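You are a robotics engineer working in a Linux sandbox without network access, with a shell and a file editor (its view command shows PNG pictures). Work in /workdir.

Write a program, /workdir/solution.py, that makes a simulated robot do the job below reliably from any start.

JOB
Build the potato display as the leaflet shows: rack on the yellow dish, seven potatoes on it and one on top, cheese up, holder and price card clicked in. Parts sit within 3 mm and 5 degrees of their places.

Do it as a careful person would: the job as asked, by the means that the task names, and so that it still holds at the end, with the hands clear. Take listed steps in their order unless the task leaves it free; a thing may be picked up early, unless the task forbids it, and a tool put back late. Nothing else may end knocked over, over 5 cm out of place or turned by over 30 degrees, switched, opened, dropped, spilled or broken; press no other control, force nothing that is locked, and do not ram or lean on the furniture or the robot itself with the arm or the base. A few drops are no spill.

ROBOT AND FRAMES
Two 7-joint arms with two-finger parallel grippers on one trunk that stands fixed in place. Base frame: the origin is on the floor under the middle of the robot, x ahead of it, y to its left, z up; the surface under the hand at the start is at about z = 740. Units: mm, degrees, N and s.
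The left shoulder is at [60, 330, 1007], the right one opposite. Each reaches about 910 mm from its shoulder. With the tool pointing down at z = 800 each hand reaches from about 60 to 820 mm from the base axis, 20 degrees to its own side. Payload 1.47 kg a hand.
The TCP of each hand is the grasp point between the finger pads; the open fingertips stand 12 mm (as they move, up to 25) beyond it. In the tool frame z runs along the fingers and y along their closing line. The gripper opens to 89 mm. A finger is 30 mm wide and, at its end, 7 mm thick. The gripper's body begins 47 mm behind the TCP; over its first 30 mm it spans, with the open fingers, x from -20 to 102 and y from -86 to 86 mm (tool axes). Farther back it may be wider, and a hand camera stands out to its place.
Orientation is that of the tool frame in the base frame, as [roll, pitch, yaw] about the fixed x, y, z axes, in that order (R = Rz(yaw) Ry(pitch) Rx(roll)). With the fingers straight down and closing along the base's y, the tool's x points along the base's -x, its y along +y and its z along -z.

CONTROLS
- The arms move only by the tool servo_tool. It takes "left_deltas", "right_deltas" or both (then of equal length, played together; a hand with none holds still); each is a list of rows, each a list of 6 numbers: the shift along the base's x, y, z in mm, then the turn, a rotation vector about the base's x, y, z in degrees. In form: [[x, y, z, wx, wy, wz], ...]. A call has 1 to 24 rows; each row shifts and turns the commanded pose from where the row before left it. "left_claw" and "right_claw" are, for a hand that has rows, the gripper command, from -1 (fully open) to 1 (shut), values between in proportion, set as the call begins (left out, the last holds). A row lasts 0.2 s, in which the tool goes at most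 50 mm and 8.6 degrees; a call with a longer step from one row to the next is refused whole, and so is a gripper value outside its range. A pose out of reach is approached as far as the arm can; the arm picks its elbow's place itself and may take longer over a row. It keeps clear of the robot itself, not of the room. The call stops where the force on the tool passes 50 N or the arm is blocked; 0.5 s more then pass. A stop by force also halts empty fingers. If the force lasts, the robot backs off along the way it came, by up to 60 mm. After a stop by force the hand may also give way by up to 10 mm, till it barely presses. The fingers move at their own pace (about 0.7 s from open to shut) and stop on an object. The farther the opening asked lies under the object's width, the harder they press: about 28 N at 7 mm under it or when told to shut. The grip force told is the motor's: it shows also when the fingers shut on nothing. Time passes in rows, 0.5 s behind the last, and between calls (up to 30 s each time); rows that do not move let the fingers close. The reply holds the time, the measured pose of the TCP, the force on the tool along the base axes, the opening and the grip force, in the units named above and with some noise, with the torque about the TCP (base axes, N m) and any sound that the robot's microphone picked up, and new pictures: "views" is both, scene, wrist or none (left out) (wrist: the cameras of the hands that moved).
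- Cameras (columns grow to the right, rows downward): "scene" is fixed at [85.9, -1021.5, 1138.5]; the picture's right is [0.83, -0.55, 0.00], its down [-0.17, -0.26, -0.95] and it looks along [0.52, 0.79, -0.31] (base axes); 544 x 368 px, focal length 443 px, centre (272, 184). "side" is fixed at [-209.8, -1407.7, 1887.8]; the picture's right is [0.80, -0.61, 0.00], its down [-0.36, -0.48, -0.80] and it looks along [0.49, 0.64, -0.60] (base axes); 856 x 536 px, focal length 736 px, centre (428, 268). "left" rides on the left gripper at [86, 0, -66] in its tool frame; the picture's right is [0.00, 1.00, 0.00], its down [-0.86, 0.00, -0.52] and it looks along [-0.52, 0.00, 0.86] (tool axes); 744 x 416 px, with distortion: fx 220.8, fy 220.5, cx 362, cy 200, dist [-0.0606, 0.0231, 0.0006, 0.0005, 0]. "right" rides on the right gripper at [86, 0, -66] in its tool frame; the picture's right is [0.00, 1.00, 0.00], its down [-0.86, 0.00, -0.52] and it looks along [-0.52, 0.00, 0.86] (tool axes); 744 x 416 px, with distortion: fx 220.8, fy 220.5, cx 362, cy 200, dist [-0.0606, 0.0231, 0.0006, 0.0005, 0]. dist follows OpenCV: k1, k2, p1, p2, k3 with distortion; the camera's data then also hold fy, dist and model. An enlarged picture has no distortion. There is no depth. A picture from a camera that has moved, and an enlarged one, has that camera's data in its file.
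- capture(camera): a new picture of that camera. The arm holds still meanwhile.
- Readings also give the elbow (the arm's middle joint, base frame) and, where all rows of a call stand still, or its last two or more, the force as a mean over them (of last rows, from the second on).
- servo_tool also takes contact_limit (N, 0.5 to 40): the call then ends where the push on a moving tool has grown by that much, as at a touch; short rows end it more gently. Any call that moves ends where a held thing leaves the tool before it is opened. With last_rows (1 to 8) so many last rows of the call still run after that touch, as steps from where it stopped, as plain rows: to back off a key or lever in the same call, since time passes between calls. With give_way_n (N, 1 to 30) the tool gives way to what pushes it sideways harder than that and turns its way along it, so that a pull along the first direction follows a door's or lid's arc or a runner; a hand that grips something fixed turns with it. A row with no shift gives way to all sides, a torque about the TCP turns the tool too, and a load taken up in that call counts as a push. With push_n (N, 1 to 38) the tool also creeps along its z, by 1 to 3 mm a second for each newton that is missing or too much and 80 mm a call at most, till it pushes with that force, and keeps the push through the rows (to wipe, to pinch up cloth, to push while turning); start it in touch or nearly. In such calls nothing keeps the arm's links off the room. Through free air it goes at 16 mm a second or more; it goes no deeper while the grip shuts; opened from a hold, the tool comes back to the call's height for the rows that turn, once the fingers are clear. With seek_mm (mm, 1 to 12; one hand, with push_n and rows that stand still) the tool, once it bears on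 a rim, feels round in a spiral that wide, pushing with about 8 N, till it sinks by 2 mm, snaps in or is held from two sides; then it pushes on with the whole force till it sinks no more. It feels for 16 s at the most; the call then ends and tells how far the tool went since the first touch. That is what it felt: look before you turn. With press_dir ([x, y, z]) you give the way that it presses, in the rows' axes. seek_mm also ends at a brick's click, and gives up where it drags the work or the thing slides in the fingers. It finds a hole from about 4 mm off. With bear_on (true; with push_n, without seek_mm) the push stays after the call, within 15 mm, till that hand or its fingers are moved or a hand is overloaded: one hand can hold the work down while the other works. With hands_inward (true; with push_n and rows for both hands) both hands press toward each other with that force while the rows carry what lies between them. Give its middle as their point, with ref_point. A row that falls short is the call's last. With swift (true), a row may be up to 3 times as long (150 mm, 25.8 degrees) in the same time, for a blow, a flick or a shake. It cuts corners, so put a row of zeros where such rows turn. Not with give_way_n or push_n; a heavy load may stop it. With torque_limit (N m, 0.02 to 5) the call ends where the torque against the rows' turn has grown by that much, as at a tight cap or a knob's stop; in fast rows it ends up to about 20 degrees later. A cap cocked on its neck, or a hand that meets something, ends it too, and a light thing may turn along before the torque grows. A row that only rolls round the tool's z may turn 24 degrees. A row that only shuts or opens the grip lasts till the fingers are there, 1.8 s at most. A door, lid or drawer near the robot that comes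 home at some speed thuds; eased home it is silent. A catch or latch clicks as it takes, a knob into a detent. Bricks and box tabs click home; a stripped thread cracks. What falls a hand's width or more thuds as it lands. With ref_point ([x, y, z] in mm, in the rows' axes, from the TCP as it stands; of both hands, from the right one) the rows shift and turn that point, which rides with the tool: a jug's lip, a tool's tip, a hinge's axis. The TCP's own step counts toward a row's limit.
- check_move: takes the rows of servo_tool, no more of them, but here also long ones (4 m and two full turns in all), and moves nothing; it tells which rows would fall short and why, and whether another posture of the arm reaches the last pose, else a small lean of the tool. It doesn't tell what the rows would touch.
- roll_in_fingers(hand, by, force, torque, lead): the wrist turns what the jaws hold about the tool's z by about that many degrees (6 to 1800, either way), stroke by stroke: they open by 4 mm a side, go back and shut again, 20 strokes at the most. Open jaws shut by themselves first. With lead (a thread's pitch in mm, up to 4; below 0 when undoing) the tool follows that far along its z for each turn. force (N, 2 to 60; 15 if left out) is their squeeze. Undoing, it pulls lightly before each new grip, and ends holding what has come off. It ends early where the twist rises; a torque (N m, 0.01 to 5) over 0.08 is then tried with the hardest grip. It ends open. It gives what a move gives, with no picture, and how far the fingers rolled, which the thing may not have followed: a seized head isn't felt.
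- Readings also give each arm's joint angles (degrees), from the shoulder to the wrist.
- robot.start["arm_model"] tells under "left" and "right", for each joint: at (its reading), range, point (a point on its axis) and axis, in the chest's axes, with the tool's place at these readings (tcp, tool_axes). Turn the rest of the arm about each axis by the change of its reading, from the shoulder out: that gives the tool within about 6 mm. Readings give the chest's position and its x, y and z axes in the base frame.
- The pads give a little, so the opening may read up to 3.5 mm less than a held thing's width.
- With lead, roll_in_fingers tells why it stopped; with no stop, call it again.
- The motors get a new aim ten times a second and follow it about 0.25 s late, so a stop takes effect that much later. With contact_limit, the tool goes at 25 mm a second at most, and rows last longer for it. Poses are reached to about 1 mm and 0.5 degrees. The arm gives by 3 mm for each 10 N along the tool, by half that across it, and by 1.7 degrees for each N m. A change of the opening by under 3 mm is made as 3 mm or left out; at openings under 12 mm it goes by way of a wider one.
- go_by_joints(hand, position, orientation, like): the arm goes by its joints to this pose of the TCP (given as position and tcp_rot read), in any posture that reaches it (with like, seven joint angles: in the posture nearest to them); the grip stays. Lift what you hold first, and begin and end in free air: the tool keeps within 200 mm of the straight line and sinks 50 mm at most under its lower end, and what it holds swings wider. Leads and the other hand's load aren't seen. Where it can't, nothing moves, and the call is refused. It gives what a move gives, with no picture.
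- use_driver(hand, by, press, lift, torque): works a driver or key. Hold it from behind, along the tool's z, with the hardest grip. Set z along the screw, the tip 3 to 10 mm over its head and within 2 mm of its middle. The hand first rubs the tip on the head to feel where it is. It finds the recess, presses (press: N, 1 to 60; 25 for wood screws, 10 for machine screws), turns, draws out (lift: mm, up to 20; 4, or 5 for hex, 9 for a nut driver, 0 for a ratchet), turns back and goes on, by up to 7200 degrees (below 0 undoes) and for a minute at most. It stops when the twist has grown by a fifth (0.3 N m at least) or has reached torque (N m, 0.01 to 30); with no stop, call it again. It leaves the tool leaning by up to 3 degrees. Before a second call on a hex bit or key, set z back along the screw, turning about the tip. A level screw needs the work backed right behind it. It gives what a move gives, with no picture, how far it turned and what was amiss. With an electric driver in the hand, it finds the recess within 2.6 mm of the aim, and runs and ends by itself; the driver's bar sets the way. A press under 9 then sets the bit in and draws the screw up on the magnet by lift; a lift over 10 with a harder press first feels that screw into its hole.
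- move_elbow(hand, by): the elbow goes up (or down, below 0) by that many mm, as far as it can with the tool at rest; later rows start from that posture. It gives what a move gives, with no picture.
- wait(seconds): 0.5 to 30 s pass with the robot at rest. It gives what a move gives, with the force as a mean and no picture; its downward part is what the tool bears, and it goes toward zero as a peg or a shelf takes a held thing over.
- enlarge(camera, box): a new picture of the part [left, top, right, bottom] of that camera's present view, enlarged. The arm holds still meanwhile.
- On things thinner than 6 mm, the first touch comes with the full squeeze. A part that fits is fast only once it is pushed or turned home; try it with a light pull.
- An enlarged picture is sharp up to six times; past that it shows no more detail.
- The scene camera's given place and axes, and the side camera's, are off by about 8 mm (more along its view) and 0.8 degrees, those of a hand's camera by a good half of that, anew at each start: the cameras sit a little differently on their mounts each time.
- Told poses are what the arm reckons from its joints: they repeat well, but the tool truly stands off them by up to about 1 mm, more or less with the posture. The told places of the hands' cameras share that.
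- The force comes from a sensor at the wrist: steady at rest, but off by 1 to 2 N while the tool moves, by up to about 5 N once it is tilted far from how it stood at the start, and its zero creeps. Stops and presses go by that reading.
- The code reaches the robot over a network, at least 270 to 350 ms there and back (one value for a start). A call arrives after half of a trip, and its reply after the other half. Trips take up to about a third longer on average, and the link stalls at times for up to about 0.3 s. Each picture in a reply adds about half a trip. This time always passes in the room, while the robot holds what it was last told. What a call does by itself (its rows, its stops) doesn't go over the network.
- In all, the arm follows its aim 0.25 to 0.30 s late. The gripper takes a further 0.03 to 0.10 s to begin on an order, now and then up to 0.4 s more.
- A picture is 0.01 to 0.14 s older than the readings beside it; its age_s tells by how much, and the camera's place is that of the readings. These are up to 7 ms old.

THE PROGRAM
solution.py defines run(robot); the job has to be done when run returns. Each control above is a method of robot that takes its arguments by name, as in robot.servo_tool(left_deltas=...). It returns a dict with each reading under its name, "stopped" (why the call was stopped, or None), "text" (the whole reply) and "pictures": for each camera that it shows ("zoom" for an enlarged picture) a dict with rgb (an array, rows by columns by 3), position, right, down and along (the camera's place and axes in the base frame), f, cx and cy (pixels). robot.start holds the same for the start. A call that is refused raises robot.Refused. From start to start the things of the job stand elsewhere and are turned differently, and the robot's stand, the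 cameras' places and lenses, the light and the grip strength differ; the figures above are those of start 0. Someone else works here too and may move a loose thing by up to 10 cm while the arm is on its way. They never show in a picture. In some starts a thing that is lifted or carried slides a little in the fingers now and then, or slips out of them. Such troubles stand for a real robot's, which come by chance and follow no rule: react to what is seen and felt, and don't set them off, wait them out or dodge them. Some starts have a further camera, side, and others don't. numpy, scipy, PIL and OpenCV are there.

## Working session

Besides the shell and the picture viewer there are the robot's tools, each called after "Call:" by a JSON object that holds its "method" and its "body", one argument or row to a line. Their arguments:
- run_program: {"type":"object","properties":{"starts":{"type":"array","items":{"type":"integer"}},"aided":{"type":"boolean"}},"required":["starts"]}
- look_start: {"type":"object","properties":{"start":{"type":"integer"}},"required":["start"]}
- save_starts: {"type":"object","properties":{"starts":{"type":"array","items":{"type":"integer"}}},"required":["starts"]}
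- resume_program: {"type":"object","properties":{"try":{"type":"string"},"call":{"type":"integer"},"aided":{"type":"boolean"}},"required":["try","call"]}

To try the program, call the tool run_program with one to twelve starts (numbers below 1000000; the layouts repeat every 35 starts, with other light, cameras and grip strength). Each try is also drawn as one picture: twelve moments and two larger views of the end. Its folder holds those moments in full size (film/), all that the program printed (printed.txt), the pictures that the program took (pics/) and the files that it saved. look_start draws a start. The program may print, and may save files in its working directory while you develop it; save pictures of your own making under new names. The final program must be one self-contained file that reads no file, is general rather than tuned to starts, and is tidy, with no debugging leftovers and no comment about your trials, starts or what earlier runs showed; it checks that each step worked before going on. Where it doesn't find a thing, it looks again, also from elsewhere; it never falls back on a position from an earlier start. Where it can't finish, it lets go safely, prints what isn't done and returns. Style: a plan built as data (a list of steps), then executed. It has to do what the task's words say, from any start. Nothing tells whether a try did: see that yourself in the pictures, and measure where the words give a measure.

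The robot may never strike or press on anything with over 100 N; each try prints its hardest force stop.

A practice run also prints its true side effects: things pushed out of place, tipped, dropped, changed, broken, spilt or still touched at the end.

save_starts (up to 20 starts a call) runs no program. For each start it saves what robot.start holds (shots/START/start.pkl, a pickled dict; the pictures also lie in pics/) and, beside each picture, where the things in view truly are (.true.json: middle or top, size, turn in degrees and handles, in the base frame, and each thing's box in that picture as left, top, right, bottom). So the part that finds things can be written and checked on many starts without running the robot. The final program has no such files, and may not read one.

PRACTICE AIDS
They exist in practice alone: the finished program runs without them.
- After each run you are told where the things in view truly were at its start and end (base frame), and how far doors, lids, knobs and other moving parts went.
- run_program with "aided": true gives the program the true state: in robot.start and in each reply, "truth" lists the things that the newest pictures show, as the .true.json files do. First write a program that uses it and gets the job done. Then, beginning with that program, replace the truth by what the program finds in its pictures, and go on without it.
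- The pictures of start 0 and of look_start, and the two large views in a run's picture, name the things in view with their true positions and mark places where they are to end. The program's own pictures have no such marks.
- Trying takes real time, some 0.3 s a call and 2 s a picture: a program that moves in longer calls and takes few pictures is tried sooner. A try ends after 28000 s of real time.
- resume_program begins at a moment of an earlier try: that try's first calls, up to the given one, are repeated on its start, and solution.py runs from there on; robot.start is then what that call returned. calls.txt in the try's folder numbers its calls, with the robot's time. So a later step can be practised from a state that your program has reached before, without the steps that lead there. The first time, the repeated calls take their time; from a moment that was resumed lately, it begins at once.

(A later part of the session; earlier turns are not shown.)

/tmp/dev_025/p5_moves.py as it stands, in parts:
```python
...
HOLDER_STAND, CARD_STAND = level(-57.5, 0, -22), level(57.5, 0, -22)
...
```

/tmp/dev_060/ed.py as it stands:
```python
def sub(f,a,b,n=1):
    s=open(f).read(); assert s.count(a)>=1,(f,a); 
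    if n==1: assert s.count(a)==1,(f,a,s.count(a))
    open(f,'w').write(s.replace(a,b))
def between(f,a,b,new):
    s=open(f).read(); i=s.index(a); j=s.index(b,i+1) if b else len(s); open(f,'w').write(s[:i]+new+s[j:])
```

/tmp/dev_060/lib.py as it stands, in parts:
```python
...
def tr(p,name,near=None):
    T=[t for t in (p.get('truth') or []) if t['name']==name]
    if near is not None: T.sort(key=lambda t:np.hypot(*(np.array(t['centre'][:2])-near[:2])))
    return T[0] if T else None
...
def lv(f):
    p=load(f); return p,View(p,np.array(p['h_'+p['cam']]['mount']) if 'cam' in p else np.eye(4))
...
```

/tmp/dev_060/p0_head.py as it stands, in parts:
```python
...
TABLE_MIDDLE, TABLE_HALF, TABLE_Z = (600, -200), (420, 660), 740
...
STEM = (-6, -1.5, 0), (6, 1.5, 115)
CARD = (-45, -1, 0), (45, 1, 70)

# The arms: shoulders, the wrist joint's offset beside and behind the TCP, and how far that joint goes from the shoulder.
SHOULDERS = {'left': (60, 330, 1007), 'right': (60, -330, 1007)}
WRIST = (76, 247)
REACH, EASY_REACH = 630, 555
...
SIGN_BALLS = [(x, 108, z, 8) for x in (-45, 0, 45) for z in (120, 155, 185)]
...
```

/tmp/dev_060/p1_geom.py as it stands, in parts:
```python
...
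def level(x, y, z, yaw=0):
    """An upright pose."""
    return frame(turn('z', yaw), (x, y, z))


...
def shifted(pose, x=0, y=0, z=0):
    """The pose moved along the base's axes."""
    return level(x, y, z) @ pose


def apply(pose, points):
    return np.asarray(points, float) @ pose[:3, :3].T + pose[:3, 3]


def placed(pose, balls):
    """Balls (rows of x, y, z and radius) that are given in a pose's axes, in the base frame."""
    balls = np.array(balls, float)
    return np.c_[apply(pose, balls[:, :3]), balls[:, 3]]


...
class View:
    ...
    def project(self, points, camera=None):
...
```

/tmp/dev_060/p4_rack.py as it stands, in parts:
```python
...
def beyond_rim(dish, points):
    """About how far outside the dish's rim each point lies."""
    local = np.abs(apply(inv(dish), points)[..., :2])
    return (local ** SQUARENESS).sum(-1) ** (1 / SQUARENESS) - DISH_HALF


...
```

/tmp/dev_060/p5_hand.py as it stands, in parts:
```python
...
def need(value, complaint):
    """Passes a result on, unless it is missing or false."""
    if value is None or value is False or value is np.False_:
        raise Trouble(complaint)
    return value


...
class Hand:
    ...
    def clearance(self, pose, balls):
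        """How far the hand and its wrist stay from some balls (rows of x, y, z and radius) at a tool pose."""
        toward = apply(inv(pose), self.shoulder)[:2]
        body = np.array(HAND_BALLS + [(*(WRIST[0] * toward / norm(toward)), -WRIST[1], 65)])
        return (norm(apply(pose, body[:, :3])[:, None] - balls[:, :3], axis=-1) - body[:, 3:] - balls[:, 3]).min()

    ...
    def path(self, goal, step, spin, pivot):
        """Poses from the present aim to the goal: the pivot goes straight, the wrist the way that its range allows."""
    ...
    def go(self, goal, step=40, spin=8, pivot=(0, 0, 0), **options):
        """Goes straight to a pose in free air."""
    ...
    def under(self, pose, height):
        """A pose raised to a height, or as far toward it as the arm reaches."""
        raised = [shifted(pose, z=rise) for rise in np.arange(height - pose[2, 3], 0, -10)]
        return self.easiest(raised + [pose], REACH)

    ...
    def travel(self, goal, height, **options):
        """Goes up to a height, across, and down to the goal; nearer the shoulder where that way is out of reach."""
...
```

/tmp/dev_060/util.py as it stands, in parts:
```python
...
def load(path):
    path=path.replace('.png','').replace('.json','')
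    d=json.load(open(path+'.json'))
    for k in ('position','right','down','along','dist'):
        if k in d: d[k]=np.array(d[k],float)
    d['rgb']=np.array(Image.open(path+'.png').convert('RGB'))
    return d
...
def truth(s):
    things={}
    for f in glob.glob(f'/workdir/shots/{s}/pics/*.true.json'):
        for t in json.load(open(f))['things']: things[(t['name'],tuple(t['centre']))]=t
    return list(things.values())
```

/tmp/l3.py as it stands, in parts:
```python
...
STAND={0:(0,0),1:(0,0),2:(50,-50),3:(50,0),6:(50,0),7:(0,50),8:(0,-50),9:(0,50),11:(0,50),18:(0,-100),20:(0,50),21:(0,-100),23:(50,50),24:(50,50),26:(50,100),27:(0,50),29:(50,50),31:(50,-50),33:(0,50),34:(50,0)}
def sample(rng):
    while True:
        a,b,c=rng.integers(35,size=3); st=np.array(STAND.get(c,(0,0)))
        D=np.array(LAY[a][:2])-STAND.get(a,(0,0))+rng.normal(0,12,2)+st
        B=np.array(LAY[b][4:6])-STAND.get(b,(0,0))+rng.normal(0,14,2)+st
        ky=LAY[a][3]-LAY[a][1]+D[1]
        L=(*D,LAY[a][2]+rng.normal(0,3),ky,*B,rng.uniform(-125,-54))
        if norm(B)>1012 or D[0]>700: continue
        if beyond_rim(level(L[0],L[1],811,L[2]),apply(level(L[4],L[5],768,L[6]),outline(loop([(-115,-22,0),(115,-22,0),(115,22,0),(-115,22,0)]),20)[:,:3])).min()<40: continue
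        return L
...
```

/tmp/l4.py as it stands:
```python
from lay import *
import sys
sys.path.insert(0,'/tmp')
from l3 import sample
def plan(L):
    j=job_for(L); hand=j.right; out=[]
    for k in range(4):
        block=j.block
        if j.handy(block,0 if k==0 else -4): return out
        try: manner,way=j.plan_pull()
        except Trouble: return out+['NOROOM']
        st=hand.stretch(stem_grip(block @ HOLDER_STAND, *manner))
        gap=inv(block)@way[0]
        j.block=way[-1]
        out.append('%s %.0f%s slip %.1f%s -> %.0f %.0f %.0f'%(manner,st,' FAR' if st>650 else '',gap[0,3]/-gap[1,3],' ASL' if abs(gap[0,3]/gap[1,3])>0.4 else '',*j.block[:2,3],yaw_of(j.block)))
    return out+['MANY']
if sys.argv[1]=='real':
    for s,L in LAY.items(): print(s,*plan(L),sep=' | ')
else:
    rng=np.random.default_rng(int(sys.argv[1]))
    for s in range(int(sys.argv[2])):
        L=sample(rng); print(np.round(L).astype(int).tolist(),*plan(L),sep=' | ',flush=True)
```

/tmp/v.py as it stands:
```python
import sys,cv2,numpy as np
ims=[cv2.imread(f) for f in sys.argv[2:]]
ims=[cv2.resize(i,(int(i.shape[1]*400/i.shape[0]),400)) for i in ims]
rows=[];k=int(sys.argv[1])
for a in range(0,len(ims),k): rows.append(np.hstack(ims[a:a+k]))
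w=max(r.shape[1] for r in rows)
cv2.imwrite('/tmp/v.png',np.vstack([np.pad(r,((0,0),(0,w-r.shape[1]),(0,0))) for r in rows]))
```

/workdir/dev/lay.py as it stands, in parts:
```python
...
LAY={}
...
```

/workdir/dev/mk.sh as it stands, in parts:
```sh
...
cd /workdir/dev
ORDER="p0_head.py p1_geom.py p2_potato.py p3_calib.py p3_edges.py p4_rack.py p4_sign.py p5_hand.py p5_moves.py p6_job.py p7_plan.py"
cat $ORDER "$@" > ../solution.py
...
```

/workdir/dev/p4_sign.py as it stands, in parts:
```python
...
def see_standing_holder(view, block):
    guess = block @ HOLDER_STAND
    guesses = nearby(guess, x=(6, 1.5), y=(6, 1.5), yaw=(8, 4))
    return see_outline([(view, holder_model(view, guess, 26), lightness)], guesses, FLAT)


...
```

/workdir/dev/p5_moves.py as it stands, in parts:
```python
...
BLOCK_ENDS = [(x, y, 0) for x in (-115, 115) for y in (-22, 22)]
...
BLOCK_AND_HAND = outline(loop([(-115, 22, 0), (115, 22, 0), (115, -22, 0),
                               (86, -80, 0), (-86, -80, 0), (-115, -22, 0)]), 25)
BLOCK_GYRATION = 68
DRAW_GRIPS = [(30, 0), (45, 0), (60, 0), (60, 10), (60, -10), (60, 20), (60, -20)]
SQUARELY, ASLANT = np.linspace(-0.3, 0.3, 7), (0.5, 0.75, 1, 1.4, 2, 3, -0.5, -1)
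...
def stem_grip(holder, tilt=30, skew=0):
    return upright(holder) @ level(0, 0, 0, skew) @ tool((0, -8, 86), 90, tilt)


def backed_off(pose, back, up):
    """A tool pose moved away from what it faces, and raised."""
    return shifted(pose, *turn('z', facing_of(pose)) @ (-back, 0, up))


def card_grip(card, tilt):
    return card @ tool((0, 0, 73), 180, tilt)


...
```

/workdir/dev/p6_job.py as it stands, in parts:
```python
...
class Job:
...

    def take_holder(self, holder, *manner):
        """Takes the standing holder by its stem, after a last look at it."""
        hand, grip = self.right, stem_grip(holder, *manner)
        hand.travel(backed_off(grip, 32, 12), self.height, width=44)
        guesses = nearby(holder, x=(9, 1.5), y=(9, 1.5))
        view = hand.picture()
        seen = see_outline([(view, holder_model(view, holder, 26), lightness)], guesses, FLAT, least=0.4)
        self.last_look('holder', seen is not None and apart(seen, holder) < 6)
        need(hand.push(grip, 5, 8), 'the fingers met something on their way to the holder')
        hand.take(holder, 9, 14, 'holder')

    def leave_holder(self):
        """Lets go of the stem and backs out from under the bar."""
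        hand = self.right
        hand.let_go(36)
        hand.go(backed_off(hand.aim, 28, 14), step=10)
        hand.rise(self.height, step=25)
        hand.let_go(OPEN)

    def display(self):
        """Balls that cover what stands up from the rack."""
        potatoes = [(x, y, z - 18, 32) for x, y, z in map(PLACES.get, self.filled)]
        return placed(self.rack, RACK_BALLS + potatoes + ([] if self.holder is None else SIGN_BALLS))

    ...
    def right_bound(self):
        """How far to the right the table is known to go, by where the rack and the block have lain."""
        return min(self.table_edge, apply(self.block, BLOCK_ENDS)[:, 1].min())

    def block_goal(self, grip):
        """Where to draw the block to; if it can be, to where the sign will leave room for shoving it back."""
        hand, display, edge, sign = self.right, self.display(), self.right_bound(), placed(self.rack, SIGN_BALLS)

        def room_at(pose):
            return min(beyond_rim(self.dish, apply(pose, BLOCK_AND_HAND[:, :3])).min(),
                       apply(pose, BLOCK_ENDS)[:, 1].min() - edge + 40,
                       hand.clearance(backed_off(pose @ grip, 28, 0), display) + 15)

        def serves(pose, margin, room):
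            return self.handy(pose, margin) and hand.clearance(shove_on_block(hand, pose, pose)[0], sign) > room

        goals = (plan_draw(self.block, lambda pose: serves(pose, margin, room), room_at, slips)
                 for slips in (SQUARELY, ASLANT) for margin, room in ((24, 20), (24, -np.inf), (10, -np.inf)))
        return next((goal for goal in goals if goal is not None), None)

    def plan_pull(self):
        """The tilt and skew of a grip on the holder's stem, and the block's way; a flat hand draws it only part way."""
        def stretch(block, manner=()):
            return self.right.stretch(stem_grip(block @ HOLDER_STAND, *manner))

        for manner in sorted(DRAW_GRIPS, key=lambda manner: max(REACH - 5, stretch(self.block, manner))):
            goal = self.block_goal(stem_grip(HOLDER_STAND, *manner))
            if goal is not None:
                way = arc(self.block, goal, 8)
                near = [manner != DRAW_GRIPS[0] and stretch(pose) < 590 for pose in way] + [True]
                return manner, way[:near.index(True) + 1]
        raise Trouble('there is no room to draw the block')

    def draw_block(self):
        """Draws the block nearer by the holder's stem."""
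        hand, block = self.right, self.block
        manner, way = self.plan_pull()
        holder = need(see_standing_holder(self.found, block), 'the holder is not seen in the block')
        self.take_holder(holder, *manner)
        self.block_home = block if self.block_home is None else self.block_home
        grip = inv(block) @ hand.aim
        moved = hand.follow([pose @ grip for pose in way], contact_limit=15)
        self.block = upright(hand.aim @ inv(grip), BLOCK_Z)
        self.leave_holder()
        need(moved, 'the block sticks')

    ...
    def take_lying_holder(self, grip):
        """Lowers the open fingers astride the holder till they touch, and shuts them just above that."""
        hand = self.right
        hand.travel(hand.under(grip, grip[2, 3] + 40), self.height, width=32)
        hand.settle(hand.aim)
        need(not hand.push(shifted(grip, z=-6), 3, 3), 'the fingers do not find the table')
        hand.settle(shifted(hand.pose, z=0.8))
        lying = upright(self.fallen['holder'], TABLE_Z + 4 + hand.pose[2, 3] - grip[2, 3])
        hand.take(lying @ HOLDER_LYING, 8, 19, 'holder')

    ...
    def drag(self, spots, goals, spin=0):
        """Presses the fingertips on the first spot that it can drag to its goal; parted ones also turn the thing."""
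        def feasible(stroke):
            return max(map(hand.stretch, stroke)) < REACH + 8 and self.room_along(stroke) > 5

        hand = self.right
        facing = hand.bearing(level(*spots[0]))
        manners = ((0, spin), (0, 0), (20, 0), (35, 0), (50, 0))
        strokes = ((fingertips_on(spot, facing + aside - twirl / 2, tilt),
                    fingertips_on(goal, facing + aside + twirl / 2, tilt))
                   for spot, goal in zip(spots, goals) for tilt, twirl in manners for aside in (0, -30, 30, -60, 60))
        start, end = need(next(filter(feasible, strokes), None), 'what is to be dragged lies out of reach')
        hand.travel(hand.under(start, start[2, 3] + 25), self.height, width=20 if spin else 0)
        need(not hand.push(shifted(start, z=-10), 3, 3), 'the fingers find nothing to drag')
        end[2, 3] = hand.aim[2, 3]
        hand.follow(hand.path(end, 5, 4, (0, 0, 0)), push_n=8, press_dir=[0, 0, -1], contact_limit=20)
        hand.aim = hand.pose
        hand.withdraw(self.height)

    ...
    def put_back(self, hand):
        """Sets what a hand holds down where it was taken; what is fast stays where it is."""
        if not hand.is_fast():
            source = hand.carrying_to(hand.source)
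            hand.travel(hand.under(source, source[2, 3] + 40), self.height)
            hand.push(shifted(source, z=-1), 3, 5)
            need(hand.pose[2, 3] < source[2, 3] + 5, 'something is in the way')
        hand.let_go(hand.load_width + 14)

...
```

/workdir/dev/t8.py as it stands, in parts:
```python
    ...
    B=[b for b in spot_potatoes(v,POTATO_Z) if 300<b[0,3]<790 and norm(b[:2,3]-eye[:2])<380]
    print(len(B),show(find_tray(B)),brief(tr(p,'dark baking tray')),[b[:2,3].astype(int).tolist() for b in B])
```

```bash
cd /workdir/runs; awk '$1>=818 && $1<=885' 063_start69/trace.txt | cut -c1-200; grep -n "def beyond_block" -A8 ../dev/p*.py; grep -n "def see_lying_holder" -A32 ../dev/p4_sign.py; grep -n "HOLDER_LYING *=\|HOLDER_LYING," ../dev/p*.py
```

```text
819 1290 findfallen r 6 [701.1, -413.0, 973.5] [179.9, -30.1, 0.3] F [0.4, -0.1, -1.0] w 62.4 [17, 18, -27, 107, 24, 29, -25] None
820 1291 findfallen r 1 [700.6, -412.5, 973.1] [179.9, -30.2, 0.3] F [0.0, -0.3, -1.0] w 62.4 [17, 18, -27, 107, 24, 29, -25] None
822 1294 takelyingholder r 10 [772.9, -385.6, 936.8] [-179.9, -20.2, -69.1] F [-0.2, 0.4, -0.2] w 32.4 [22, 56, -46, 53, 19, 72, 60] None
823 1296 takelyingholder r 4 [796.9, -386.8, 796.6] [-179.9, -20.1, -68.9] F [-0.5, 1.1, 2.0] w 32.4 [18, 70, -41, 49, 21, 61, 63] stopped in row 4 (right hand): the force on the tool passed 
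824 1297 recover l 1 [399.1, 399.7, 1079.4] [180.0, -9.9, -0.1] F [-0.4, -0.6, -0.7] w 88.8 [-11, -34, -1, 132, 1, 72, -13] None
825 1298 recover l 1 [399.1, 399.7, 1079.4] [180.0, -9.9, -0.1] F [-0.4, -0.4, -0.8] w 88.8 [-11, -34, -1, 132, 1, 72, -13] None
826 1299 recover l 1 [399.1, 399.7, 1079.4] [180.0, -9.9, -0.1] F [-0.3, -0.3, -0.4] w 88.8 [-11, -34, -1, 132, 1, 72, -13] None
827 1301 recover l 2 [399.1, 399.7, 1079.4] [180.0, -9.9, -0.1] F [-0.3, -0.3, -0.4] w 88.8 [-11, -34, -1, 132, 1, 72, -13] None
828 1302 recover r 1 [796.7, -387.2, 796.6] [-179.9, -20.1, -69.0] F [0.3, 0.8, 0.9] w 32.4 [18, 70, -41, 49, 21, 61, 63] None
829 1304 recover r 3 [793.0, -377.9, 824.2] [-180.0, -20.1, -69.0] F [0.4, 0.0, -0.6] w 32.4 [20, 67, -41, 51, 20, 63, 64] None
830 1306 recover r 8 [773.0, -376.5, 934.6] [-180.0, -20.1, -69.0] F [-0.2, 0.5, -0.9] w 32.4 [22, 56, -43, 53, 17, 72, 62] None
831 1308 recover r 2 [773.1, -376.6, 934.4] [-180.0, -20.1, -69.0] F [0.0, 0.5, -0.6] w 88.8 [22, 56, -43, 53, 17, 72, 62] None
832 1311 finddish r 10 [578.5, -238.3, 1039.0] [179.5, -10.2, 0.1] F [-0.5, 0.2, -0.8] w 88.8 [49, 2, -38, 106, -1, 62, 11] None
833 1312 finddish r 1 [578.7, -238.3, 1038.8] [179.5, -10.2, 0.0] F [-0.3, 0.1, -0.8] w 88.8 [49, 2, -38, 106, -1, 62, 11] None
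835 1314 findblock r 4 [658.3, -347.4, 1025.2] [179.8, -29.7, 0.3] F [-0.2, 0.8, -1.4] w 88.8 [39, 5, -42, 114, 8, 32, -8] None
836 1315 findblock r 1 [658.3, -348.3, 1025.4] [179.7, -29.9, 0.2] F [-0.4, 0.4, -1.1] w 88.8 [39, 5, -42, 114, 8, 32, -7] None
838 1317 findfallen r 2 [689.5, -410.1, 1001.2] [179.8, -29.8, 0.2] F [-0.2, 0.3, -0.7] w 88.8 [28, 15, -39, 107, 24, 33, -25] None
839 1318 findfallen r 1 [689.1, -409.9, 1000.8] [179.7, -29.9, 0.2] F [-0.3, 0.3, -1.2] w 88.8 [28, 15, -39, 108, 24, 33, -25] None
841 1322 takelyingholder r 10 [772.9, -384.3, 934.3] [179.8, -20.1, -68.9] F [-0.2, 0.4, -0.2] w 32.1 [24, 58, -51, 52, 24, 73, 58] None
842 1324 takelyingholder r 4 [801.6, -385.7, 793.9] [-179.3, -20.6, -68.9] F [1.9, 0.7, 10.4] w 33.9 [20, 73, -48, 47, 29, 62, 61] None
843 1325 takelyingholder r 1 [801.9, -385.6, 793.6] [-179.1, -20.5, -69.0] F [1.6, 0.1, 10.0] w 34.5 [20, 73, -48, 47, 29, 62, 61] None
844 1326 takelyingholder r 1 [801.9, -385.6, 793.6] [-179.1, -20.5, -69.0] F [1.9, 0.0, 9.9] w 34.5 [20, 73, -48, 47, 29, 62, 61] None
845 1328 takelyingholder r 1 [800.2, -385.8, 793.5] [-179.1, -20.2, -69.1] F [4.0, 0.6, 18.2] w 35.7 [20, 73, -47, 48, 29, 62, 61] None
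846 1330 recover l 1 [399.0, 399.7, 1079.4] [180.0, -9.9, -0.1] F [-0.5, -0.4, -0.3] w 88.8 [-11, -34, -1, 132, 1, 73, -13] stopped in row 1 (right hand): the held thing left the tool;
847 1331 recover l 1 [399.1, 399.6, 1079.5] [180.0, -9.9, -0.1] F [-0.6, -0.4, -0.3] w 88.8 [-11, -34, -1, 132, 1, 72, -13] None
848 1332 recover l 1 [399.1, 399.6, 1079.5] [180.0, -9.9, -0.1] F [-0.4, -0.4, -0.2] w 88.8 [-11, -34, -1, 132, 1, 72, -13] None
849 1333 recover l 2 [399.1, 399.6, 1079.4] [180.0, -9.9, -0.1] F [-0.4, -0.4, -0.3] w 88.8 [-11, -34, -1, 132, 1, 72, -13] None
850 1334 recover r 1 [801.2, -386.7, 794.8] [-179.6, -19.9, -69.3] F [-1.0, -0.5, 1.8] w 32.7 [19, 74, -47, 46, 29, 64, 62] None
851 1336 recover r 3 [791.1, -375.8, 821.6] [-179.7, -19.8, -69.2] F [-0.2, 0.1, -0.6] w 32.1 [23, 69, -48, 52, 28, 64, 61] None
852 1338 recover r 8 [776.4, -375.0, 933.7] [-179.7, -19.8, -69.3] F [-0.4, 0.1, -1.3] w 32.1 [24, 59, -50, 51, 24, 73, 60] None
853 1340 recover r 2 [776.4, -374.7, 933.8] [-179.7, -19.8, -69.2] F [-0.4, 0.3, -1.0] w 88.8 [24, 59, -50, 50, 24, 73, 60] None
854 1343 finddish r 10 [577.5, -237.3, 1039.1] [179.8, -10.3, 0.0] F [0.0, 0.2, -1.1] w 88.8 [61, 2, -50, 107, -1, 62, 11] None
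855 1344 finddish r 1 [577.1, -237.3, 1038.2] [179.8, -10.2, 0.1] F [0.2, 0.0, -1.2] w 88.8 [61, 2, -50, 107, -1, 62, 11] None
857 1346 findblock r 4 [656.6, -346.6, 1025.4] [179.9, -30.0, 0.3] F [-0.2, -0.1, -1.0] w 88.8 [50, 6, -53, 115, 10, 32, -9] None
858 1348 findblock r 1 [657.0, -347.0, 1025.6] [179.8, -30.1, 0.3] F [-0.1, -0.3, -1.3] w 88.8 [50, 6, -53, 115, 10, 32, -9] None
860 1350 findfallen r 2 [687.8, -408.3, 1001.3] [179.8, -30.1, 0.3] F [-0.6, -0.1, -1.2] w 88.8 [38, 17, -50, 108, 31, 34, -29] None
861 1352 findfallen r 1 [687.8, -408.3, 1001.2] [179.8, -30.1, 0.3] F [-0.7, -0.1, -1.2] w 88.8 [38, 17, -50, 108, 31, 34, -29] None
863 1355 takelyingholder r 10 [796.8, -377.5, 925.6] [179.7, -34.9, -69.8] F [0.4, 0.4, -0.7] w 32.1 [31, 68, -64, 50, 26, 68, 64] None
864 1357 takelyingholder r 5 [797.1, -378.3, 809.4] [179.7, -34.8, -69.7] F [0.3, 0.4, -0.7] w 32.1 [33, 77, -62, 56, 30, 57, 66] None
865 1358 takelyingholder r 1 [797.0, -378.4, 809.4] [179.7, -34.8, -69.7] F [0.0, 0.3, -0.7] w 32.1 [33, 77, -62, 57, 30, 57, 66] None
866 1359 takelyingholder r 1 [797.0, -378.4, 809.3] [179.7, -34.8, -69.7] F [-0.1, 0.5, -0.6] w 32.1 [33, 77, -62, 57, 30, 57, 66] None
867 1360 takelyingholder r 1 [797.0, -379.9, 809.2] [-179.9, -35.2, -69.9] F [-0.1, 0.2, -0.5] w 32.1 [33, 77, -63, 57, 30, 56, 66] None
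868 1361 takelyingholder r 1 [797.1, -379.8, 809.1] [-179.9, -35.2, -69.9] F [-0.3, 0.2, -0.5] w 32.1 [33, 77, -63, 57, 30, 56, 66] None
869 1362 takelyingholder r 1 [797.2, -379.6, 809.2] [-179.9, -35.2, -70.4] F [-0.4, 0.2, -0.6] w 32.1 [33, 77, -63, 57, 30, 57, 67] None
870 1364 takelyingholder r 1 [797.5, -379.0, 808.1] [-179.9, -35.2, -70.4] F [-0.1, 0.3, -0.7] w 32.1 [33, 78, -63, 56, 30, 57, 67] None
871 1366 takelyingholder r 16 [798.2, -379.4, 797.1] [179.7, -34.8, -70.2] F [0.0, -0.1, 0.0] w 32.1 [32, 78, -62, 55, 30, 57, 68] stopped in row 6 (right hand): the force on the tool changed
872 1368 takelyingholder r 1 [797.5, -380.0, 798.2] [179.7, -34.8, -70.2] F [0.0, 0.4, -0.4] w 32.1 [32, 78, -62, 56, 30, 57, 67] None
873 1369 takelyingholder r 1 [797.5, -380.0, 798.2] [179.7, -34.8, -70.2] F [0.2, 0.4, -0.7] w 32.1 [32, 78, -62, 56, 30, 57, 67] None
874 1370 takelyingholder r 1 [798.2, -379.3, 797.9] [179.7, -34.8, -70.2] F [-0.1, 0.0, -0.4] w 32.1 [32, 78, -62, 55, 30, 57, 68] None
875 1371 takelyingholder r 1 [798.2, -379.2, 798.0] [179.7, -34.8, -70.2] F [-0.3, -0.1, -0.6] w 32.1 [32, 78, -62, 55, 30, 57, 68] None
876 1372 takelyingholder r 2 [798.5, -379.1, 797.5] [179.7, -34.8, -70.2] F [-0.2, 0.3, -0.6] w 15.9 [32, 78, -62, 55, 30, 57, 68] None
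877 1374 pickupholder r 5 [798.0, -378.8, 900.0] [179.7, -34.8, -70.2] F [-0.1, 0.5, -0.9] w 15.9 [31, 70, -64, 52, 26, 66, 65] None
878 1378 pickupholder r 12 [584.7, -561.4, 899.2] [179.9, -35.0, -60.4] F [0.0, -0.1, -1.5] w 15.9 [52, 39, -73, 125, 31, 20, 25] None
879 1380 pickupholder r 5 [584.6, -561.5, 798.6] [179.8, -35.0, -59.9] F [-0.1, 0.2, -0.6] w 15.9 [36, 44, -52, 125, 37, 6, 23] None
880 1383 pickupholder r 12 [584.8, -561.7, 769.2] [179.8, -35.0, -60.0] F [-0.5, 0.4, -0.7] w 15.9 [32, 46, -46, 124, 39, 2, 23] stopped in row 12 (right hand): the force on the tool change
881 1384 pickupholder r 2 [584.8, -561.7, 769.2] [179.8, -35.0, -59.9] F [-0.4, 0.4, -0.9] w 32.1 [32, 46, -46, 124, 39, 2, 23] None
882 1386 pickupholder r 2 [575.8, -546.1, 793.5] [179.8, -35.0, -59.9] F [-0.1, -0.3, -0.8] w 32.1 [40, 44, -52, 128, 38, 4, 24] None
883 1389 pickupholder r 10 [575.8, -546.5, 934.5] [179.9, -35.0, -60.0] F [-0.3, 0.0, -0.9] w 32.1 [61, 37, -82, 126, 27, 24, 26] None
884 1392 findfallen r 11 [439.4, -419.8, 1079.8] [-180.0, -10.3, -0.1] F [-0.3, 0.0, -1.0] w 88.8 [117, 33, -144, 124, 25, 75, -35] None
../dev/p4_sign.py:84:def beyond_block(block, points):
../dev/p4_sign.py-85-    """Level distance of points from the block."""
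../dev/p4_sign.py-86-    return norm(np.maximum(np.abs(apply(inv(block), points)[..., :2]) - BLOCK[1][:2], 0), axis=-1)
../dev/p4_sign.py-87-
../dev/p4_sign.py-88-
../dev/p4_sign.py-89-def see_block(view, guess):
../dev/p4_sign.py-90-    guesses = nearby(guess, x=(28, 4), y=(28, 4), yaw=(12, 3))
../dev/p4_sign.py-91-    return see_outline([(view, block_model(view, guess), woodiness)], guesses, FLAT, gap=3, least=0.4)
../dev/p4_sign.py-92-
132:def see_lying_holder(view, guess, block):
133-    """The pose of the bar of a fallen holder: z leaves its upper face, and y runs from the tip to the bar."""
134-    eye, black, stances = view.pose[:3, 3], blackness(view, 0.28), [(0, 0)]
135-    if beyond_block(block, guess[:3, 3]) < 130:
136-        stances += [(0, -16), (0, -32), (0, -46), (0, -58), (14, 6), (28, 0), (28, 16), (45, 25)]
137-    for (rise, slope), yaw in itertools.product(stances, (0, 180)):
138-        start = shifted(guess, *(eye - guess[:3, 3]) * rise / (eye[2] - guess[2, 3])) @ twist((0, 0, 0, 0, 0, yaw))
139-        lying = twist((0, 0, 0, slope, 0, 0)) @ HOLDER_LYING
140-        edges = holder_model(view, start @ lying, 40)
141-        looks = [(view, edges[edges[:, 2] < 113], lightness), (view, bar_model(view, start @ lying), black)]
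142-        guesses = [pose @ lying for pose in nearby(start, x=(12, 3), y=(12, 3), yaw=(12, 3))]
143-        holder = see_outline(looks, guesses, AXES, least=0.82)
144-        if holder is not None:
145-            return holder @ inv(HOLDER_LYING)
146-    return None
147-
148-
149-def card_poses(view, hull):
150-    """Ways that a card may lie to show as a convex outline, each after its misfit: flat, or as its corners tell."""
151-    middle, size, angle = cv2.minAreaRect(view.on_plane(view.rays(hull), level(0, 0, TABLE_Z + 2)).astype(np.float32))
152-    yield norm(np.sort(size) - (70, 90)) / 6, level(*middle, TABLE_Z + 2, angle + 90 * np.argmax(size))
153-    corners = cv2.approxPolyDP(hull, 0.04 * cv2.arcLength(hull, True), True)
154-    for points in (CARD_CORNERS, np.roll(CARD_CORNERS, 1, 0)) if len(corners) == 4 else ():
155-        plain = (view.rays(corners) @ view.pose[:3, :3])[:, :2].copy()
156-        _, turns, shifts, errors = cv2.solvePnPGeneric(points, plain, np.eye(3), None, flags=cv2.SOLVEPNP_IPPE)
157-        for spin, shift, error in zip(turns, shifts, errors.ravel()):
158-            pose = view.pose @ frame(cv2.Rodrigues(spin)[0], shift.ravel())
159-            yield error * norm(shift) + 20 * abs(apply(pose, points)[:, 2].min() - TABLE_Z) / norm(shift), pose
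160-
161-
162-def may_lie(card, block):
163-    """Whether a card can rest so: about flat, or leaning on the block."""
164-    return tilt_of(card) < (55 if beyond_block(block, card[:3, 3]) < 55 else 15)
../dev/p4_sign.py:6:HOLDER_LYING = frame(turn('x', -88.5)) @ level(0, 0, -123)
../dev/p6_job.py:783:        hand.take(lying @ HOLDER_LYING, 8, 19, 'holder')
```

```bash
cd /workdir/dev; pkill -f l4.py; python3 - <<'E'
from ed import sub, between
sub('p5_moves.py', "DRAW_GRIPS = [(30, 0), (45, 0), (60, 0), (60, 10), (60, -10), (60, 20), (60, -20)]", "DRAW_GRIPS = [(30, 0), (45, 0), (60, 0), (60, 14), (60, -14)]")
sub('p5_moves.py', '''def card_grip(card, tilt):''', '''def past_bar(grip, skew):
    """From a grip on the stem, the pose at which the fingers pass the bar on their way up or down."""
    return backed_off(grip, 31 + 0.7 * abs(skew), 13)


def card_grip(card, tilt):''')
sub('p6_job.py', '''    def take_holder(self, holder, *manner):
        """Takes the standing holder by its stem, after a last look at it."""
        hand, grip = self.right, stem_grip(holder, *manner)
        hand.travel(backed_off(grip, 32, 12), self.height, width=44)''', '''    def take_holder(self, holder, tilt=30, skew=0):
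        """Takes the standing holder by its stem, after a last look at it."""
        hand, grip = self.right, stem_grip(holder, tilt, skew)
        hand.travel(past_bar(grip, skew), self.height, width=44)''')
sub('p6_job.py', '''    def leave_holder(self):''', '''    def leave_holder(self, skew=0):''')
sub('p6_job.py', "hand.go(backed_off(hand.aim, 28, 14), step=10)", "hand.go(past_bar(hand.aim, skew), step=10)")
sub('p6_job.py', '''    def block_goal(self, grip):''', '''    def block_goal(self, tilt, skew):''')
sub('p6_job.py', '''        hand, display, edge, sign = self.right, self.display(), self.right_bound(), placed(self.rack, SIGN_BALLS)

        def room_at(pose):''', '''        hand, display, edge, sign = self.right, self.display(), self.right_bound(), placed(self.rack, SIGN_BALLS)
        leaving = past_bar(stem_grip(HOLDER_STAND, tilt, skew), skew)

        def room_at(pose):''')
sub('p6_job.py', "hand.clearance(backed_off(pose @ grip, 28, 0), display) + 15)", "hand.clearance(shifted(pose @ leaving, z=-13), display) + 15)")
sub('p6_job.py', "goal = self.block_goal(stem_grip(HOLDER_STAND, *manner))", "goal = self.block_goal(*manner)")
sub('p6_job.py', '''        manner, way = self.plan_pull()
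        holder = need(see_standing_holder(self.found, block), 'the holder is not seen in the block')
        self.take_holder(holder, *manner)''', '''        (tilt, skew), way = self.plan_pull()
        holder = need(see_standing_holder(self.found, block), 'the holder is not seen in the block')
        self.take_holder(holder, tilt, skew)''')
sub('p6_job.py', '''        self.leave_holder()
        need(moved''', '''        self.leave_holder(skew)
        need(moved''')
sub('p6_job.py', "hand.travel(hand.under(grip, grip[2, 3] + 40), self.height, width=32)", "hand.travel(shifted(grip, z=self.fallen['holder'][2, 3] + 37 - TABLE_Z), self.height, width=32)")
sub('p6_job.py', "hand.travel(hand.under(start, start[2, 3] + 25), self.height, width=20 if spin else 0)", "hand.travel(shifted(start, z=25), self.height, width=20 if spin else 0)")
sub('p6_job.py', "hand.travel(hand.under(source, source[2, 3] + 40), self.height)", "hand.travel(shifted(source, z=40), self.height)")
E
grep -n "under(" p*.py; ./py /tmp/l4.py real; grep -c . /tmp/l4_1.txt; grep -c NOROOM /tmp/l4_1.txt
```

```text
p5_hand.py:129:    def under(self, pose, height):
p5_hand.py:136:            self.go(self.under(self.aim, height), **options)
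p5_hand.py:155:        over = self.under(goal, height)
p6_job.py:310:        hand.go(hand.under(hand.carrying_to(seat), height), step=30, spin=7, pivot=centre)
0 | (30, 0) 566 slip 0.0 -> 660 -540 -108
1 | (30, 0) 575 slip 0.2 -> 727 -446 -108
2 | (30, 0) 616 slip 0.0 -> 773 -511 -130
3 | (30, 0) 622 slip 0.0 -> 805 -444 -125
4 | (30, 0) 576 slip 0.3 -> 762 -417 -114
5 | (30, 0) 570 slip 0.0 -> 700 -481 -110
6 | (30, 0) 607 slip 0.0 -> 770 -421 -120
7 | (60, 0) 615 slip 0.3 -> 810 -351 -120
8 | (30, 0) 554 slip 0.0 -> 717 -534 -119
9 | (30, 0) 511 slip -0.3 -> 666 -455 -103
10 | (30, 0) 600 slip 0.0 -> 796 -438 -123
11 | (30, 0) 586 slip 0.0 -> 724 -447 -108
12 | (30, 0) 497 slip 0.0 -> 714 -386 -96
13 | (30, 0) 541 slip 0.3 -> 740 -426 -110
14 | (45, 0) 598 slip 0.3 -> 839 -471 -90 | (30, 0) 587 slip 0.1 -> 760 -462 -118
15 | (60, 0) 624 slip 0.0 -> 810 -394 -121
16 | (30, 0) 579 slip 0.0 -> 726 -444 -110
17 | (30, 0) 600 slip 0.3 -> 648 -498 -93
18 | (30, 0) 593 slip 0.0 -> 771 -488 -125
19 | (30, 0) 467 slip 0.0 -> 691 -458 -98
20 | (60, 0) 606 slip 0.2 -> 809 -298 -115
21 | (30, 0) 611 slip 0.2 -> 594 -567 -104
22 | (30, 0) 561 slip 0.0 -> 752 -452 -118
23 | (30, 0) 620 slip 0.1 -> 809 -330 -117
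24 | (60, 14) 636 slip -0.1 -> 785 -207 -114
25 | (30, 0) 592 slip 0.0 -> 752 -450 -118
26 | (45, 0) 601 slip 0.0 -> 851 -388 -83 | (30, 0) 588 slip 0.0 -> 762 -380 -110
27 | (30, 0) 618 slip 0.3 -> 656 -468 -90
28 | (30, 0) 603 slip 0.3 -> 645 -502 -91
29 | (45, 0) 592 slip 0.3 -> 849 -381 -86 | (30, 0) 589 slip 0.3 -> 768 -393 -114
30 | (30, 0) 506 slip -0.2 -> 660 -512 -102
31 | (45, 0) 619 slip 0.3 -> 802 -434 -127
32 | (45, 0) 589 slip 0.0 -> 833 -429 -101 | (30, 0) 589 slip 0.0 -> 785 -414 -119
33 | (30, 0) 515 slip 0.0 -> 694 -424 -97
34 | (60, 14) 644 slip 1.4 ASL -> 801 -412 -121
300
0
```

```bash
cd /workdir/dev; cat > /tmp/c2.py <<'E'
from lay import *
import sys
sys.path.insert(0,'/tmp')
from l3 import STAND
import re
# tray positions
for s in range(20):
    T=truth(s); t=[t for t in T if t['name']=='dark baking tray'][0]
    print(s,np.array(t['centre'][:2])-STAND.get(s,(0,0)),t['yaw'],sorted(set(t['name'] for t in T)) if s==0 else '')
for f,pix in (('../runs/063_start24/032_findblock_rz',None),('../runs/063_start69/030_findblock_rz',None)):
    p,v=lv(f); print(v.rgb.shape)
    im=v.rgb.astype('u1').copy()
    for x in range(700,1001,50):
        for y in range(-400,1,50):
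            u,w=v.project(np.array([(x,y,740.)]))[0]
            cv2.circle(im,(int(u),int(w)),2,(0,0,255),-1); cv2.putText(im,'%d,%d'%(x,y),(int(u)+3,int(w)),0,0.33,(0,0,255))
    Image.fromarray(im).save('/tmp/g%s.png'%f[17:19])
E
./py /tmp/c2.py; python3 /tmp/v.py 2 /tmp/g24.png /tmp/g69.png
```

```text
0 [576. 141.] -92.0 ['card holder', 'cheese potato', 'cheese potato price card', 'dark baking tray', 'potato rack', 'square yellow dish', 'uncapped kale pouch']
1 [625. 152.] -89.0 
2 [570. 123.] -91.0 
3 [530. 141.] -90.0 
4 [596. 148.] -84.0 
5 [553. 162.] -96.0 
6 [570. 167.] -88.0 
7 [613. 131.] -89.0 
8 [530. 153.] -84.0 
9 [613. 154.] -86.0 
10 [574. 155.] -96.0 
11 [603. 155.] -89.0 
12 [615. 144.] -89.0 
13 [609. 162.] -87.0 
14 [582. 149.] -90.0 
15 [613. 134.] -88.0 
16 [542. 139.] -98.0 
17 [613. 163.] -95.0 
18 [550. 110.] -91.0 
19 [546. 171.] -88.0 
(417, 744, 3)
(417, 744, 3)
```

View /tmp/v.png

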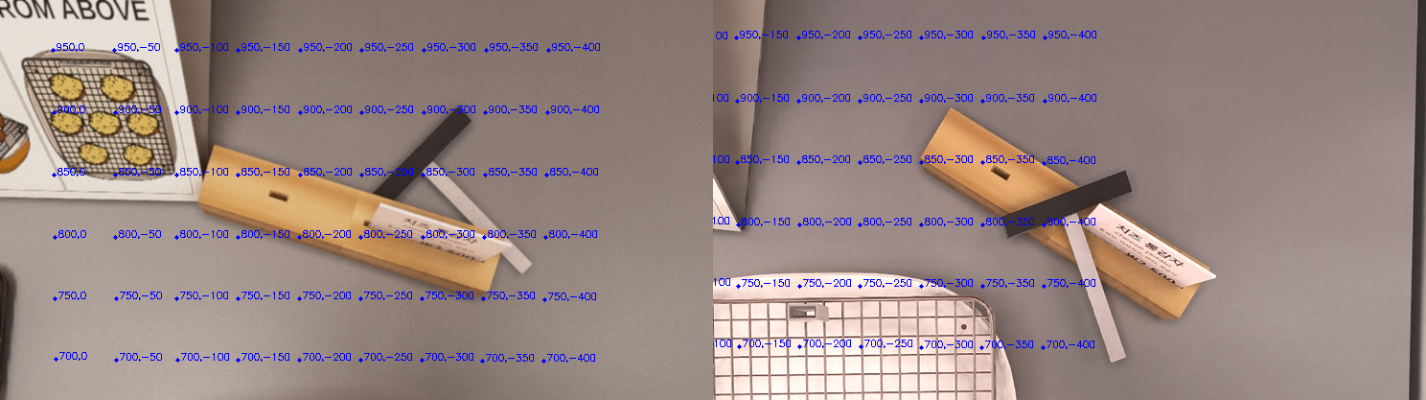

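```bash
cd /workdir/dev; cat > /tmp/c3.py <<'E'
from lay import *
done={}
for d in sorted(glob.glob('../runs/0[56]*_start*'),reverse=True):
    s=int(d.split('start')[-1])%35
    fs=sorted(glob.glob(d+'/*findblock_rw.png')); ts=sorted(glob.glob(d+'/*lookfortray_lw.png')+glob.glob(d+'/001_*.png'))
    if s in done or not fs or not ts: continue
    t=tr(load(ts[0][:-4]),'dark baking tray')
    if t is None: continue
    p,v=lv(fs[0][:-4]); tx,ty=t['centre'][:2]
    X,Y=np.meshgrid(np.arange(1000,700,-2.),ty-np.arange(200,420,2.),indexing='ij')
    uv=v.project(np.c_[X.ravel(),Y.ravel(),np.full(X.size,742.)]).reshape(*X.shape,2).astype('f4')
    im=cv2.remap(v.rgb.astype('u1'),uv[...,0],uv[...,1],cv2.INTER_LINEAR)
    im=cv2.resize(im,None,fx=1.5,fy=1.5)
    for y,c in ((300,(0,255,0)),(350,(255,0,0))): im[::3,int((y-200)*0.75)]=c
    cv2.putText(im,str(s),(120,20),0,0.6,(0,0,255),2)
    done[s]=im
ims=[done[s] for s in sorted(done)]
while len(ims)%9: ims.append(ims[0]*0)
Image.fromarray(np.vstack([np.hstack(ims[a:a+9]) for a in range(0,len(ims),9)])).save('/tmp/v.png'); print(len(done))
E
./py /tmp/c3.py; grep -n "def find_tray" -A16 p*.py
```

```text
31
p2_potato.py:113:def find_tray(blobs):
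p2_potato.py-114-    """The middle of the three rows of potatoes among yellow things, or None."""
p2_potato.py-115-    if len(blobs) < 6:
p2_potato.py-116-        return None
p2_potato.py-117-    middles = np.array([blob[:3, 3] - (x, y, 0) for blob in blobs for x in (-97, 0, 97) for y in (-84, 0, 84)])
p2_potato.py-118-    votes = norm(middles[:, None] - middles, axis=-1) < 22
p2_potato.py-119-    best = votes[votes.sum(1).argmax()]
p2_potato.py-120-    return level(*middles[best].mean(0)) if best.sum() >= 6 else None
```

View /tmp/v.png

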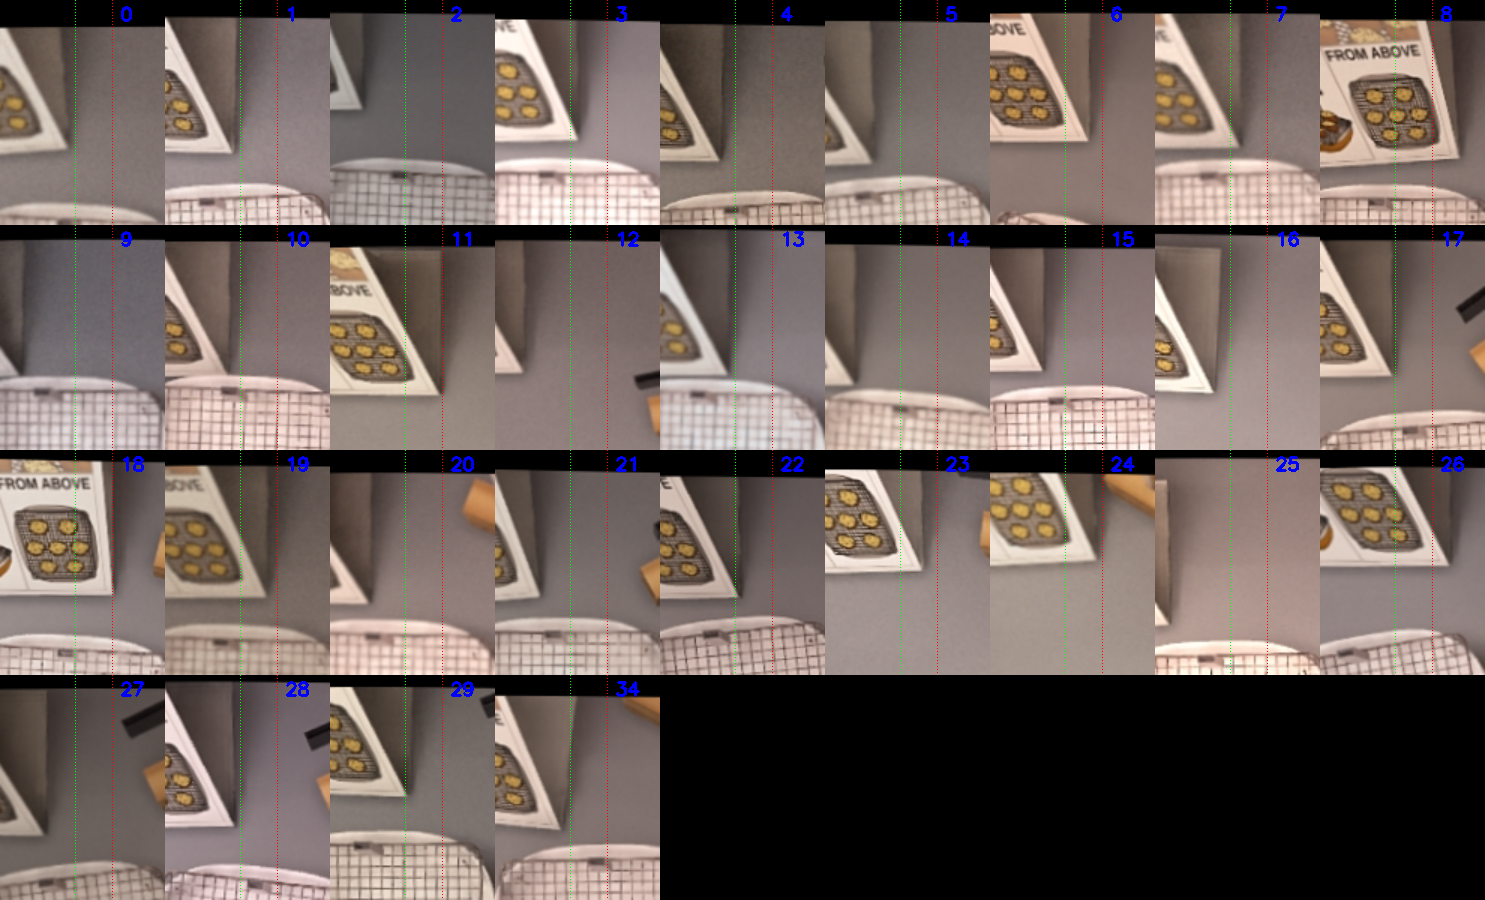

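```bash
cd /workdir/dev; cat > /tmp/c4.py <<'E'
from lay import *
TR={}
for d in sorted(glob.glob('../runs/0[456]*_start*'),reverse=True):
    s=int(d.split('start')[-1])%35
    ts=sorted(glob.glob(d+'/*lookfortray_lw.png'))
    if s in TR or not ts: continue
    t=tr(load(ts[0][:-4]),'dark baking tray')
    if t is not None: TR[s]=tuple(int(v) for v in t['centre'][:2])
for s in range(20):
    TR.setdefault(s,tuple(int(v) for v in [t for t in truth(s) if t['name']=='dark baking tray'][0]['centre'][:2]))
print(dict(sorted(TR.items())))
E
./py /tmp/c4.py; grep -l "baking tray" ../runs/062_start3[0-3]/* | head; ls ../runs/062_start30 | head -20
```

```text
{0: (576, 141), 1: (625, 152), 2: (620, 73), 3: (580, 141), 4: (596, 147), 5: (553, 161), 6: (620, 168), 7: (613, 181), 8: (530, 103), 9: (613, 204), 10: (574, 155), 11: (603, 205), 12: (615, 144), 13: (609, 162), 14: (582, 149), 15: (613, 134), 16: (542, 139), 17: (613, 163), 18: (550, 10), 19: (546, 171), 20: (600, 189), 21: (557, 34), 22: (615, 155), 23: (592, 192), 24: (639, 187), 25: (550, 138), 26: (588, 258), 27: (593, 180), 28: (611, 145), 29: (600, 194), 34: (577, 134)}
calls.txt
film
film.png
pics
printed.txt
solution.pygrep: ../runs/062_start30/film: Is a directory
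grep: ../runs/062_start30/pics: Is a directory
grep: ../runs/062_start31/film: Is a directory
grep: ../runs/062_start31/pics: Is a directory
grep: ../runs/062_start32/film: Is a directory
grep: ../runs/062_start32/pics: Is a directory
grep: ../runs/062_start33/film: Is a directory
grep: ../runs/062_start33/pics: Is a directory
```

```bash
cd /workdir/dev; cat >> lay.py <<'E'
TRAY={0: (576, 141), 1: (625, 152), 2: (620, 73), 3: (580, 141), 4: (596, 147), 5: (553, 161), 6: (620, 168), 7: (613, 181), 8: (530, 103), 9: (613, 204), 10: (574, 155), 11: (603, 205), 12: (615, 144), 13: (609, 162), 14: (582, 149), 15: (613, 134), 16: (542, 139), 17: (613, 163), 18: (550, 10), 19: (546, 171), 20: (600, 189), 21: (557, 34), 22: (615, 155), 23: (592, 192), 24: (639, 187), 25: (550, 138), 26: (588, 258), 27: (593, 180), 28: (611, 145), 29: (600, 194), 34: (577, 134), 30:(580,148),31:(630,98),32:(580,148),33:(580,198)}
for s in LAY: LAY[s]=(*LAY[s],*TRAY[s])
_jf=job_for
def job_for(L):
    j=_jf(L); j.tray=level(L[7],L[8],784); return j
E
sed -i 's/L=(\*D,LAY\[a\]\[2\]+rng.normal(0,3),ky,\*B,rng.uniform(-125,-54))/L=(*D,LAY[a][2]+rng.normal(0,3),ky,*B,rng.uniform(-125,-54),580+st[0],148+st[1]+rng.normal(0,15))/' /tmp/l3.py
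python3 - <<'E'
from ed import sub, between
sub('p6_job.py', '''        leaving = past_bar(stem_grip(HOLDER_STAND, tilt, skew), skew)

        def room_at(pose):
            return min(beyond_rim(self.dish, apply(pose, BLOCK_AND_HAND[:, :3])).min(),
                       apply(pose, BLOCK_ENDS)[:, 1].min() - edge + 40,
                       hand.clearance(shifted(pose @ leaving, z=-13), display) + 15)
''', '''        leaving = shifted(past_bar(stem_grip(HOLDER_STAND, tilt, skew), skew), z=-13)
        leaflet = max(self.tray[1, 3] - LEAFLET_SPAN, apply(self.block, BLOCK_ENDS)[:, 1].max()) + 10

        def room_at(pose):
            ends = apply(pose, BLOCK_ENDS)[:, 1]
            return min(beyond_rim(self.dish, apply(pose, BLOCK_AND_HAND[:, :3])).min(), ends.min() - edge + 40,
                       5 * (leaflet - ends.max()), hand.clearance(pose @ leaving, display) + 15)
''')
sub('p0_head.py', '''CARD = (-45, -1, 0), (45, 1, 70)
''', '''CARD = (-45, -1, 0), (45, 1, 70)

# How far to the right of the tray's middle the leaflet may reach.
LEAFLET_SPAN = 405
''')
E
./py /tmp/l4.py real
```

```text
0 | (30, 0) 566 slip 0.0 -> 660 -540 -108
1 | (30, 0) 575 slip 0.2 -> 727 -446 -108
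2 | (30, 0) 616 slip 0.0 -> 773 -511 -130
3 | (30, 0) 622 slip 0.0 -> 805 -444 -125
4 | (30, 0) 576 slip 0.3 -> 762 -417 -114
5 | (30, 0) 570 slip 0.0 -> 700 -481 -110
6 | (30, 0) 607 slip 0.0 -> 770 -421 -120
7 | (60, 0) 615 slip 0.3 -> 810 -351 -120
8 | (30, 0) 554 slip 0.0 -> 717 -534 -119
9 | (30, 0) 511 slip -0.3 -> 666 -455 -103
10 | (30, 0) 600 slip 0.0 -> 796 -438 -123
11 | (30, 0) 586 slip 0.0 -> 724 -447 -108
12 | (30, 0) 497 slip 0.0 -> 714 -386 -96
13 | (30, 0) 541 slip 0.3 -> 740 -426 -110
14 | (45, 0) 598 slip 0.3 -> 839 -471 -90 | (30, 0) 587 slip 0.1 -> 760 -462 -118
15 | (60, 0) 624 slip 0.0 -> 810 -394 -121
16 | (30, 0) 579 slip 0.0 -> 726 -444 -110
17 | (30, 0) 600 slip 0.3 -> 648 -498 -93
18 | (30, 0) 593 slip 0.2 -> 766 -499 -125
19 | (30, 0) 467 slip 0.0 -> 691 -458 -98
20 | (60, 0) 606 slip 0.3 -> 806 -304 -115
21 | (30, 0) 611 slip 0.2 -> 594 -567 -104
22 | (30, 0) 561 slip 0.0 -> 752 -452 -118
23 | (30, 0) 620 slip 0.1 -> 809 -330 -117
24 | (60, 14) 636 slip 1.4 ASL -> 785 -332 -125
25 | (30, 0) 592 slip 0.0 -> 752 -450 -118
26 | (45, 0) 601 slip 0.0 -> 851 -388 -83 | (30, 0) 588 slip 0.0 -> 762 -380 -110
27 | (30, 0) 618 slip 0.3 -> 656 -468 -90
28 | (30, 0) 603 slip 0.3 -> 645 -502 -91
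29 | (45, 0) 592 slip 0.3 -> 849 -381 -86 | (30, 0) 589 slip 0.3 -> 768 -393 -114
30 | (30, 0) 506 slip -0.2 -> 660 -512 -102
31 | (45, 0) 619 slip 0.3 -> 802 -434 -127
32 | (45, 0) 589 slip 0.0 -> 833 -429 -101 | (30, 0) 589 slip 0.0 -> 785 -414 -119
33 | (30, 0) 515 slip 0.0 -> 694 -424 -97
34 | (60, 14) 644 slip 1.4 ASL -> 801 -412 -121
```

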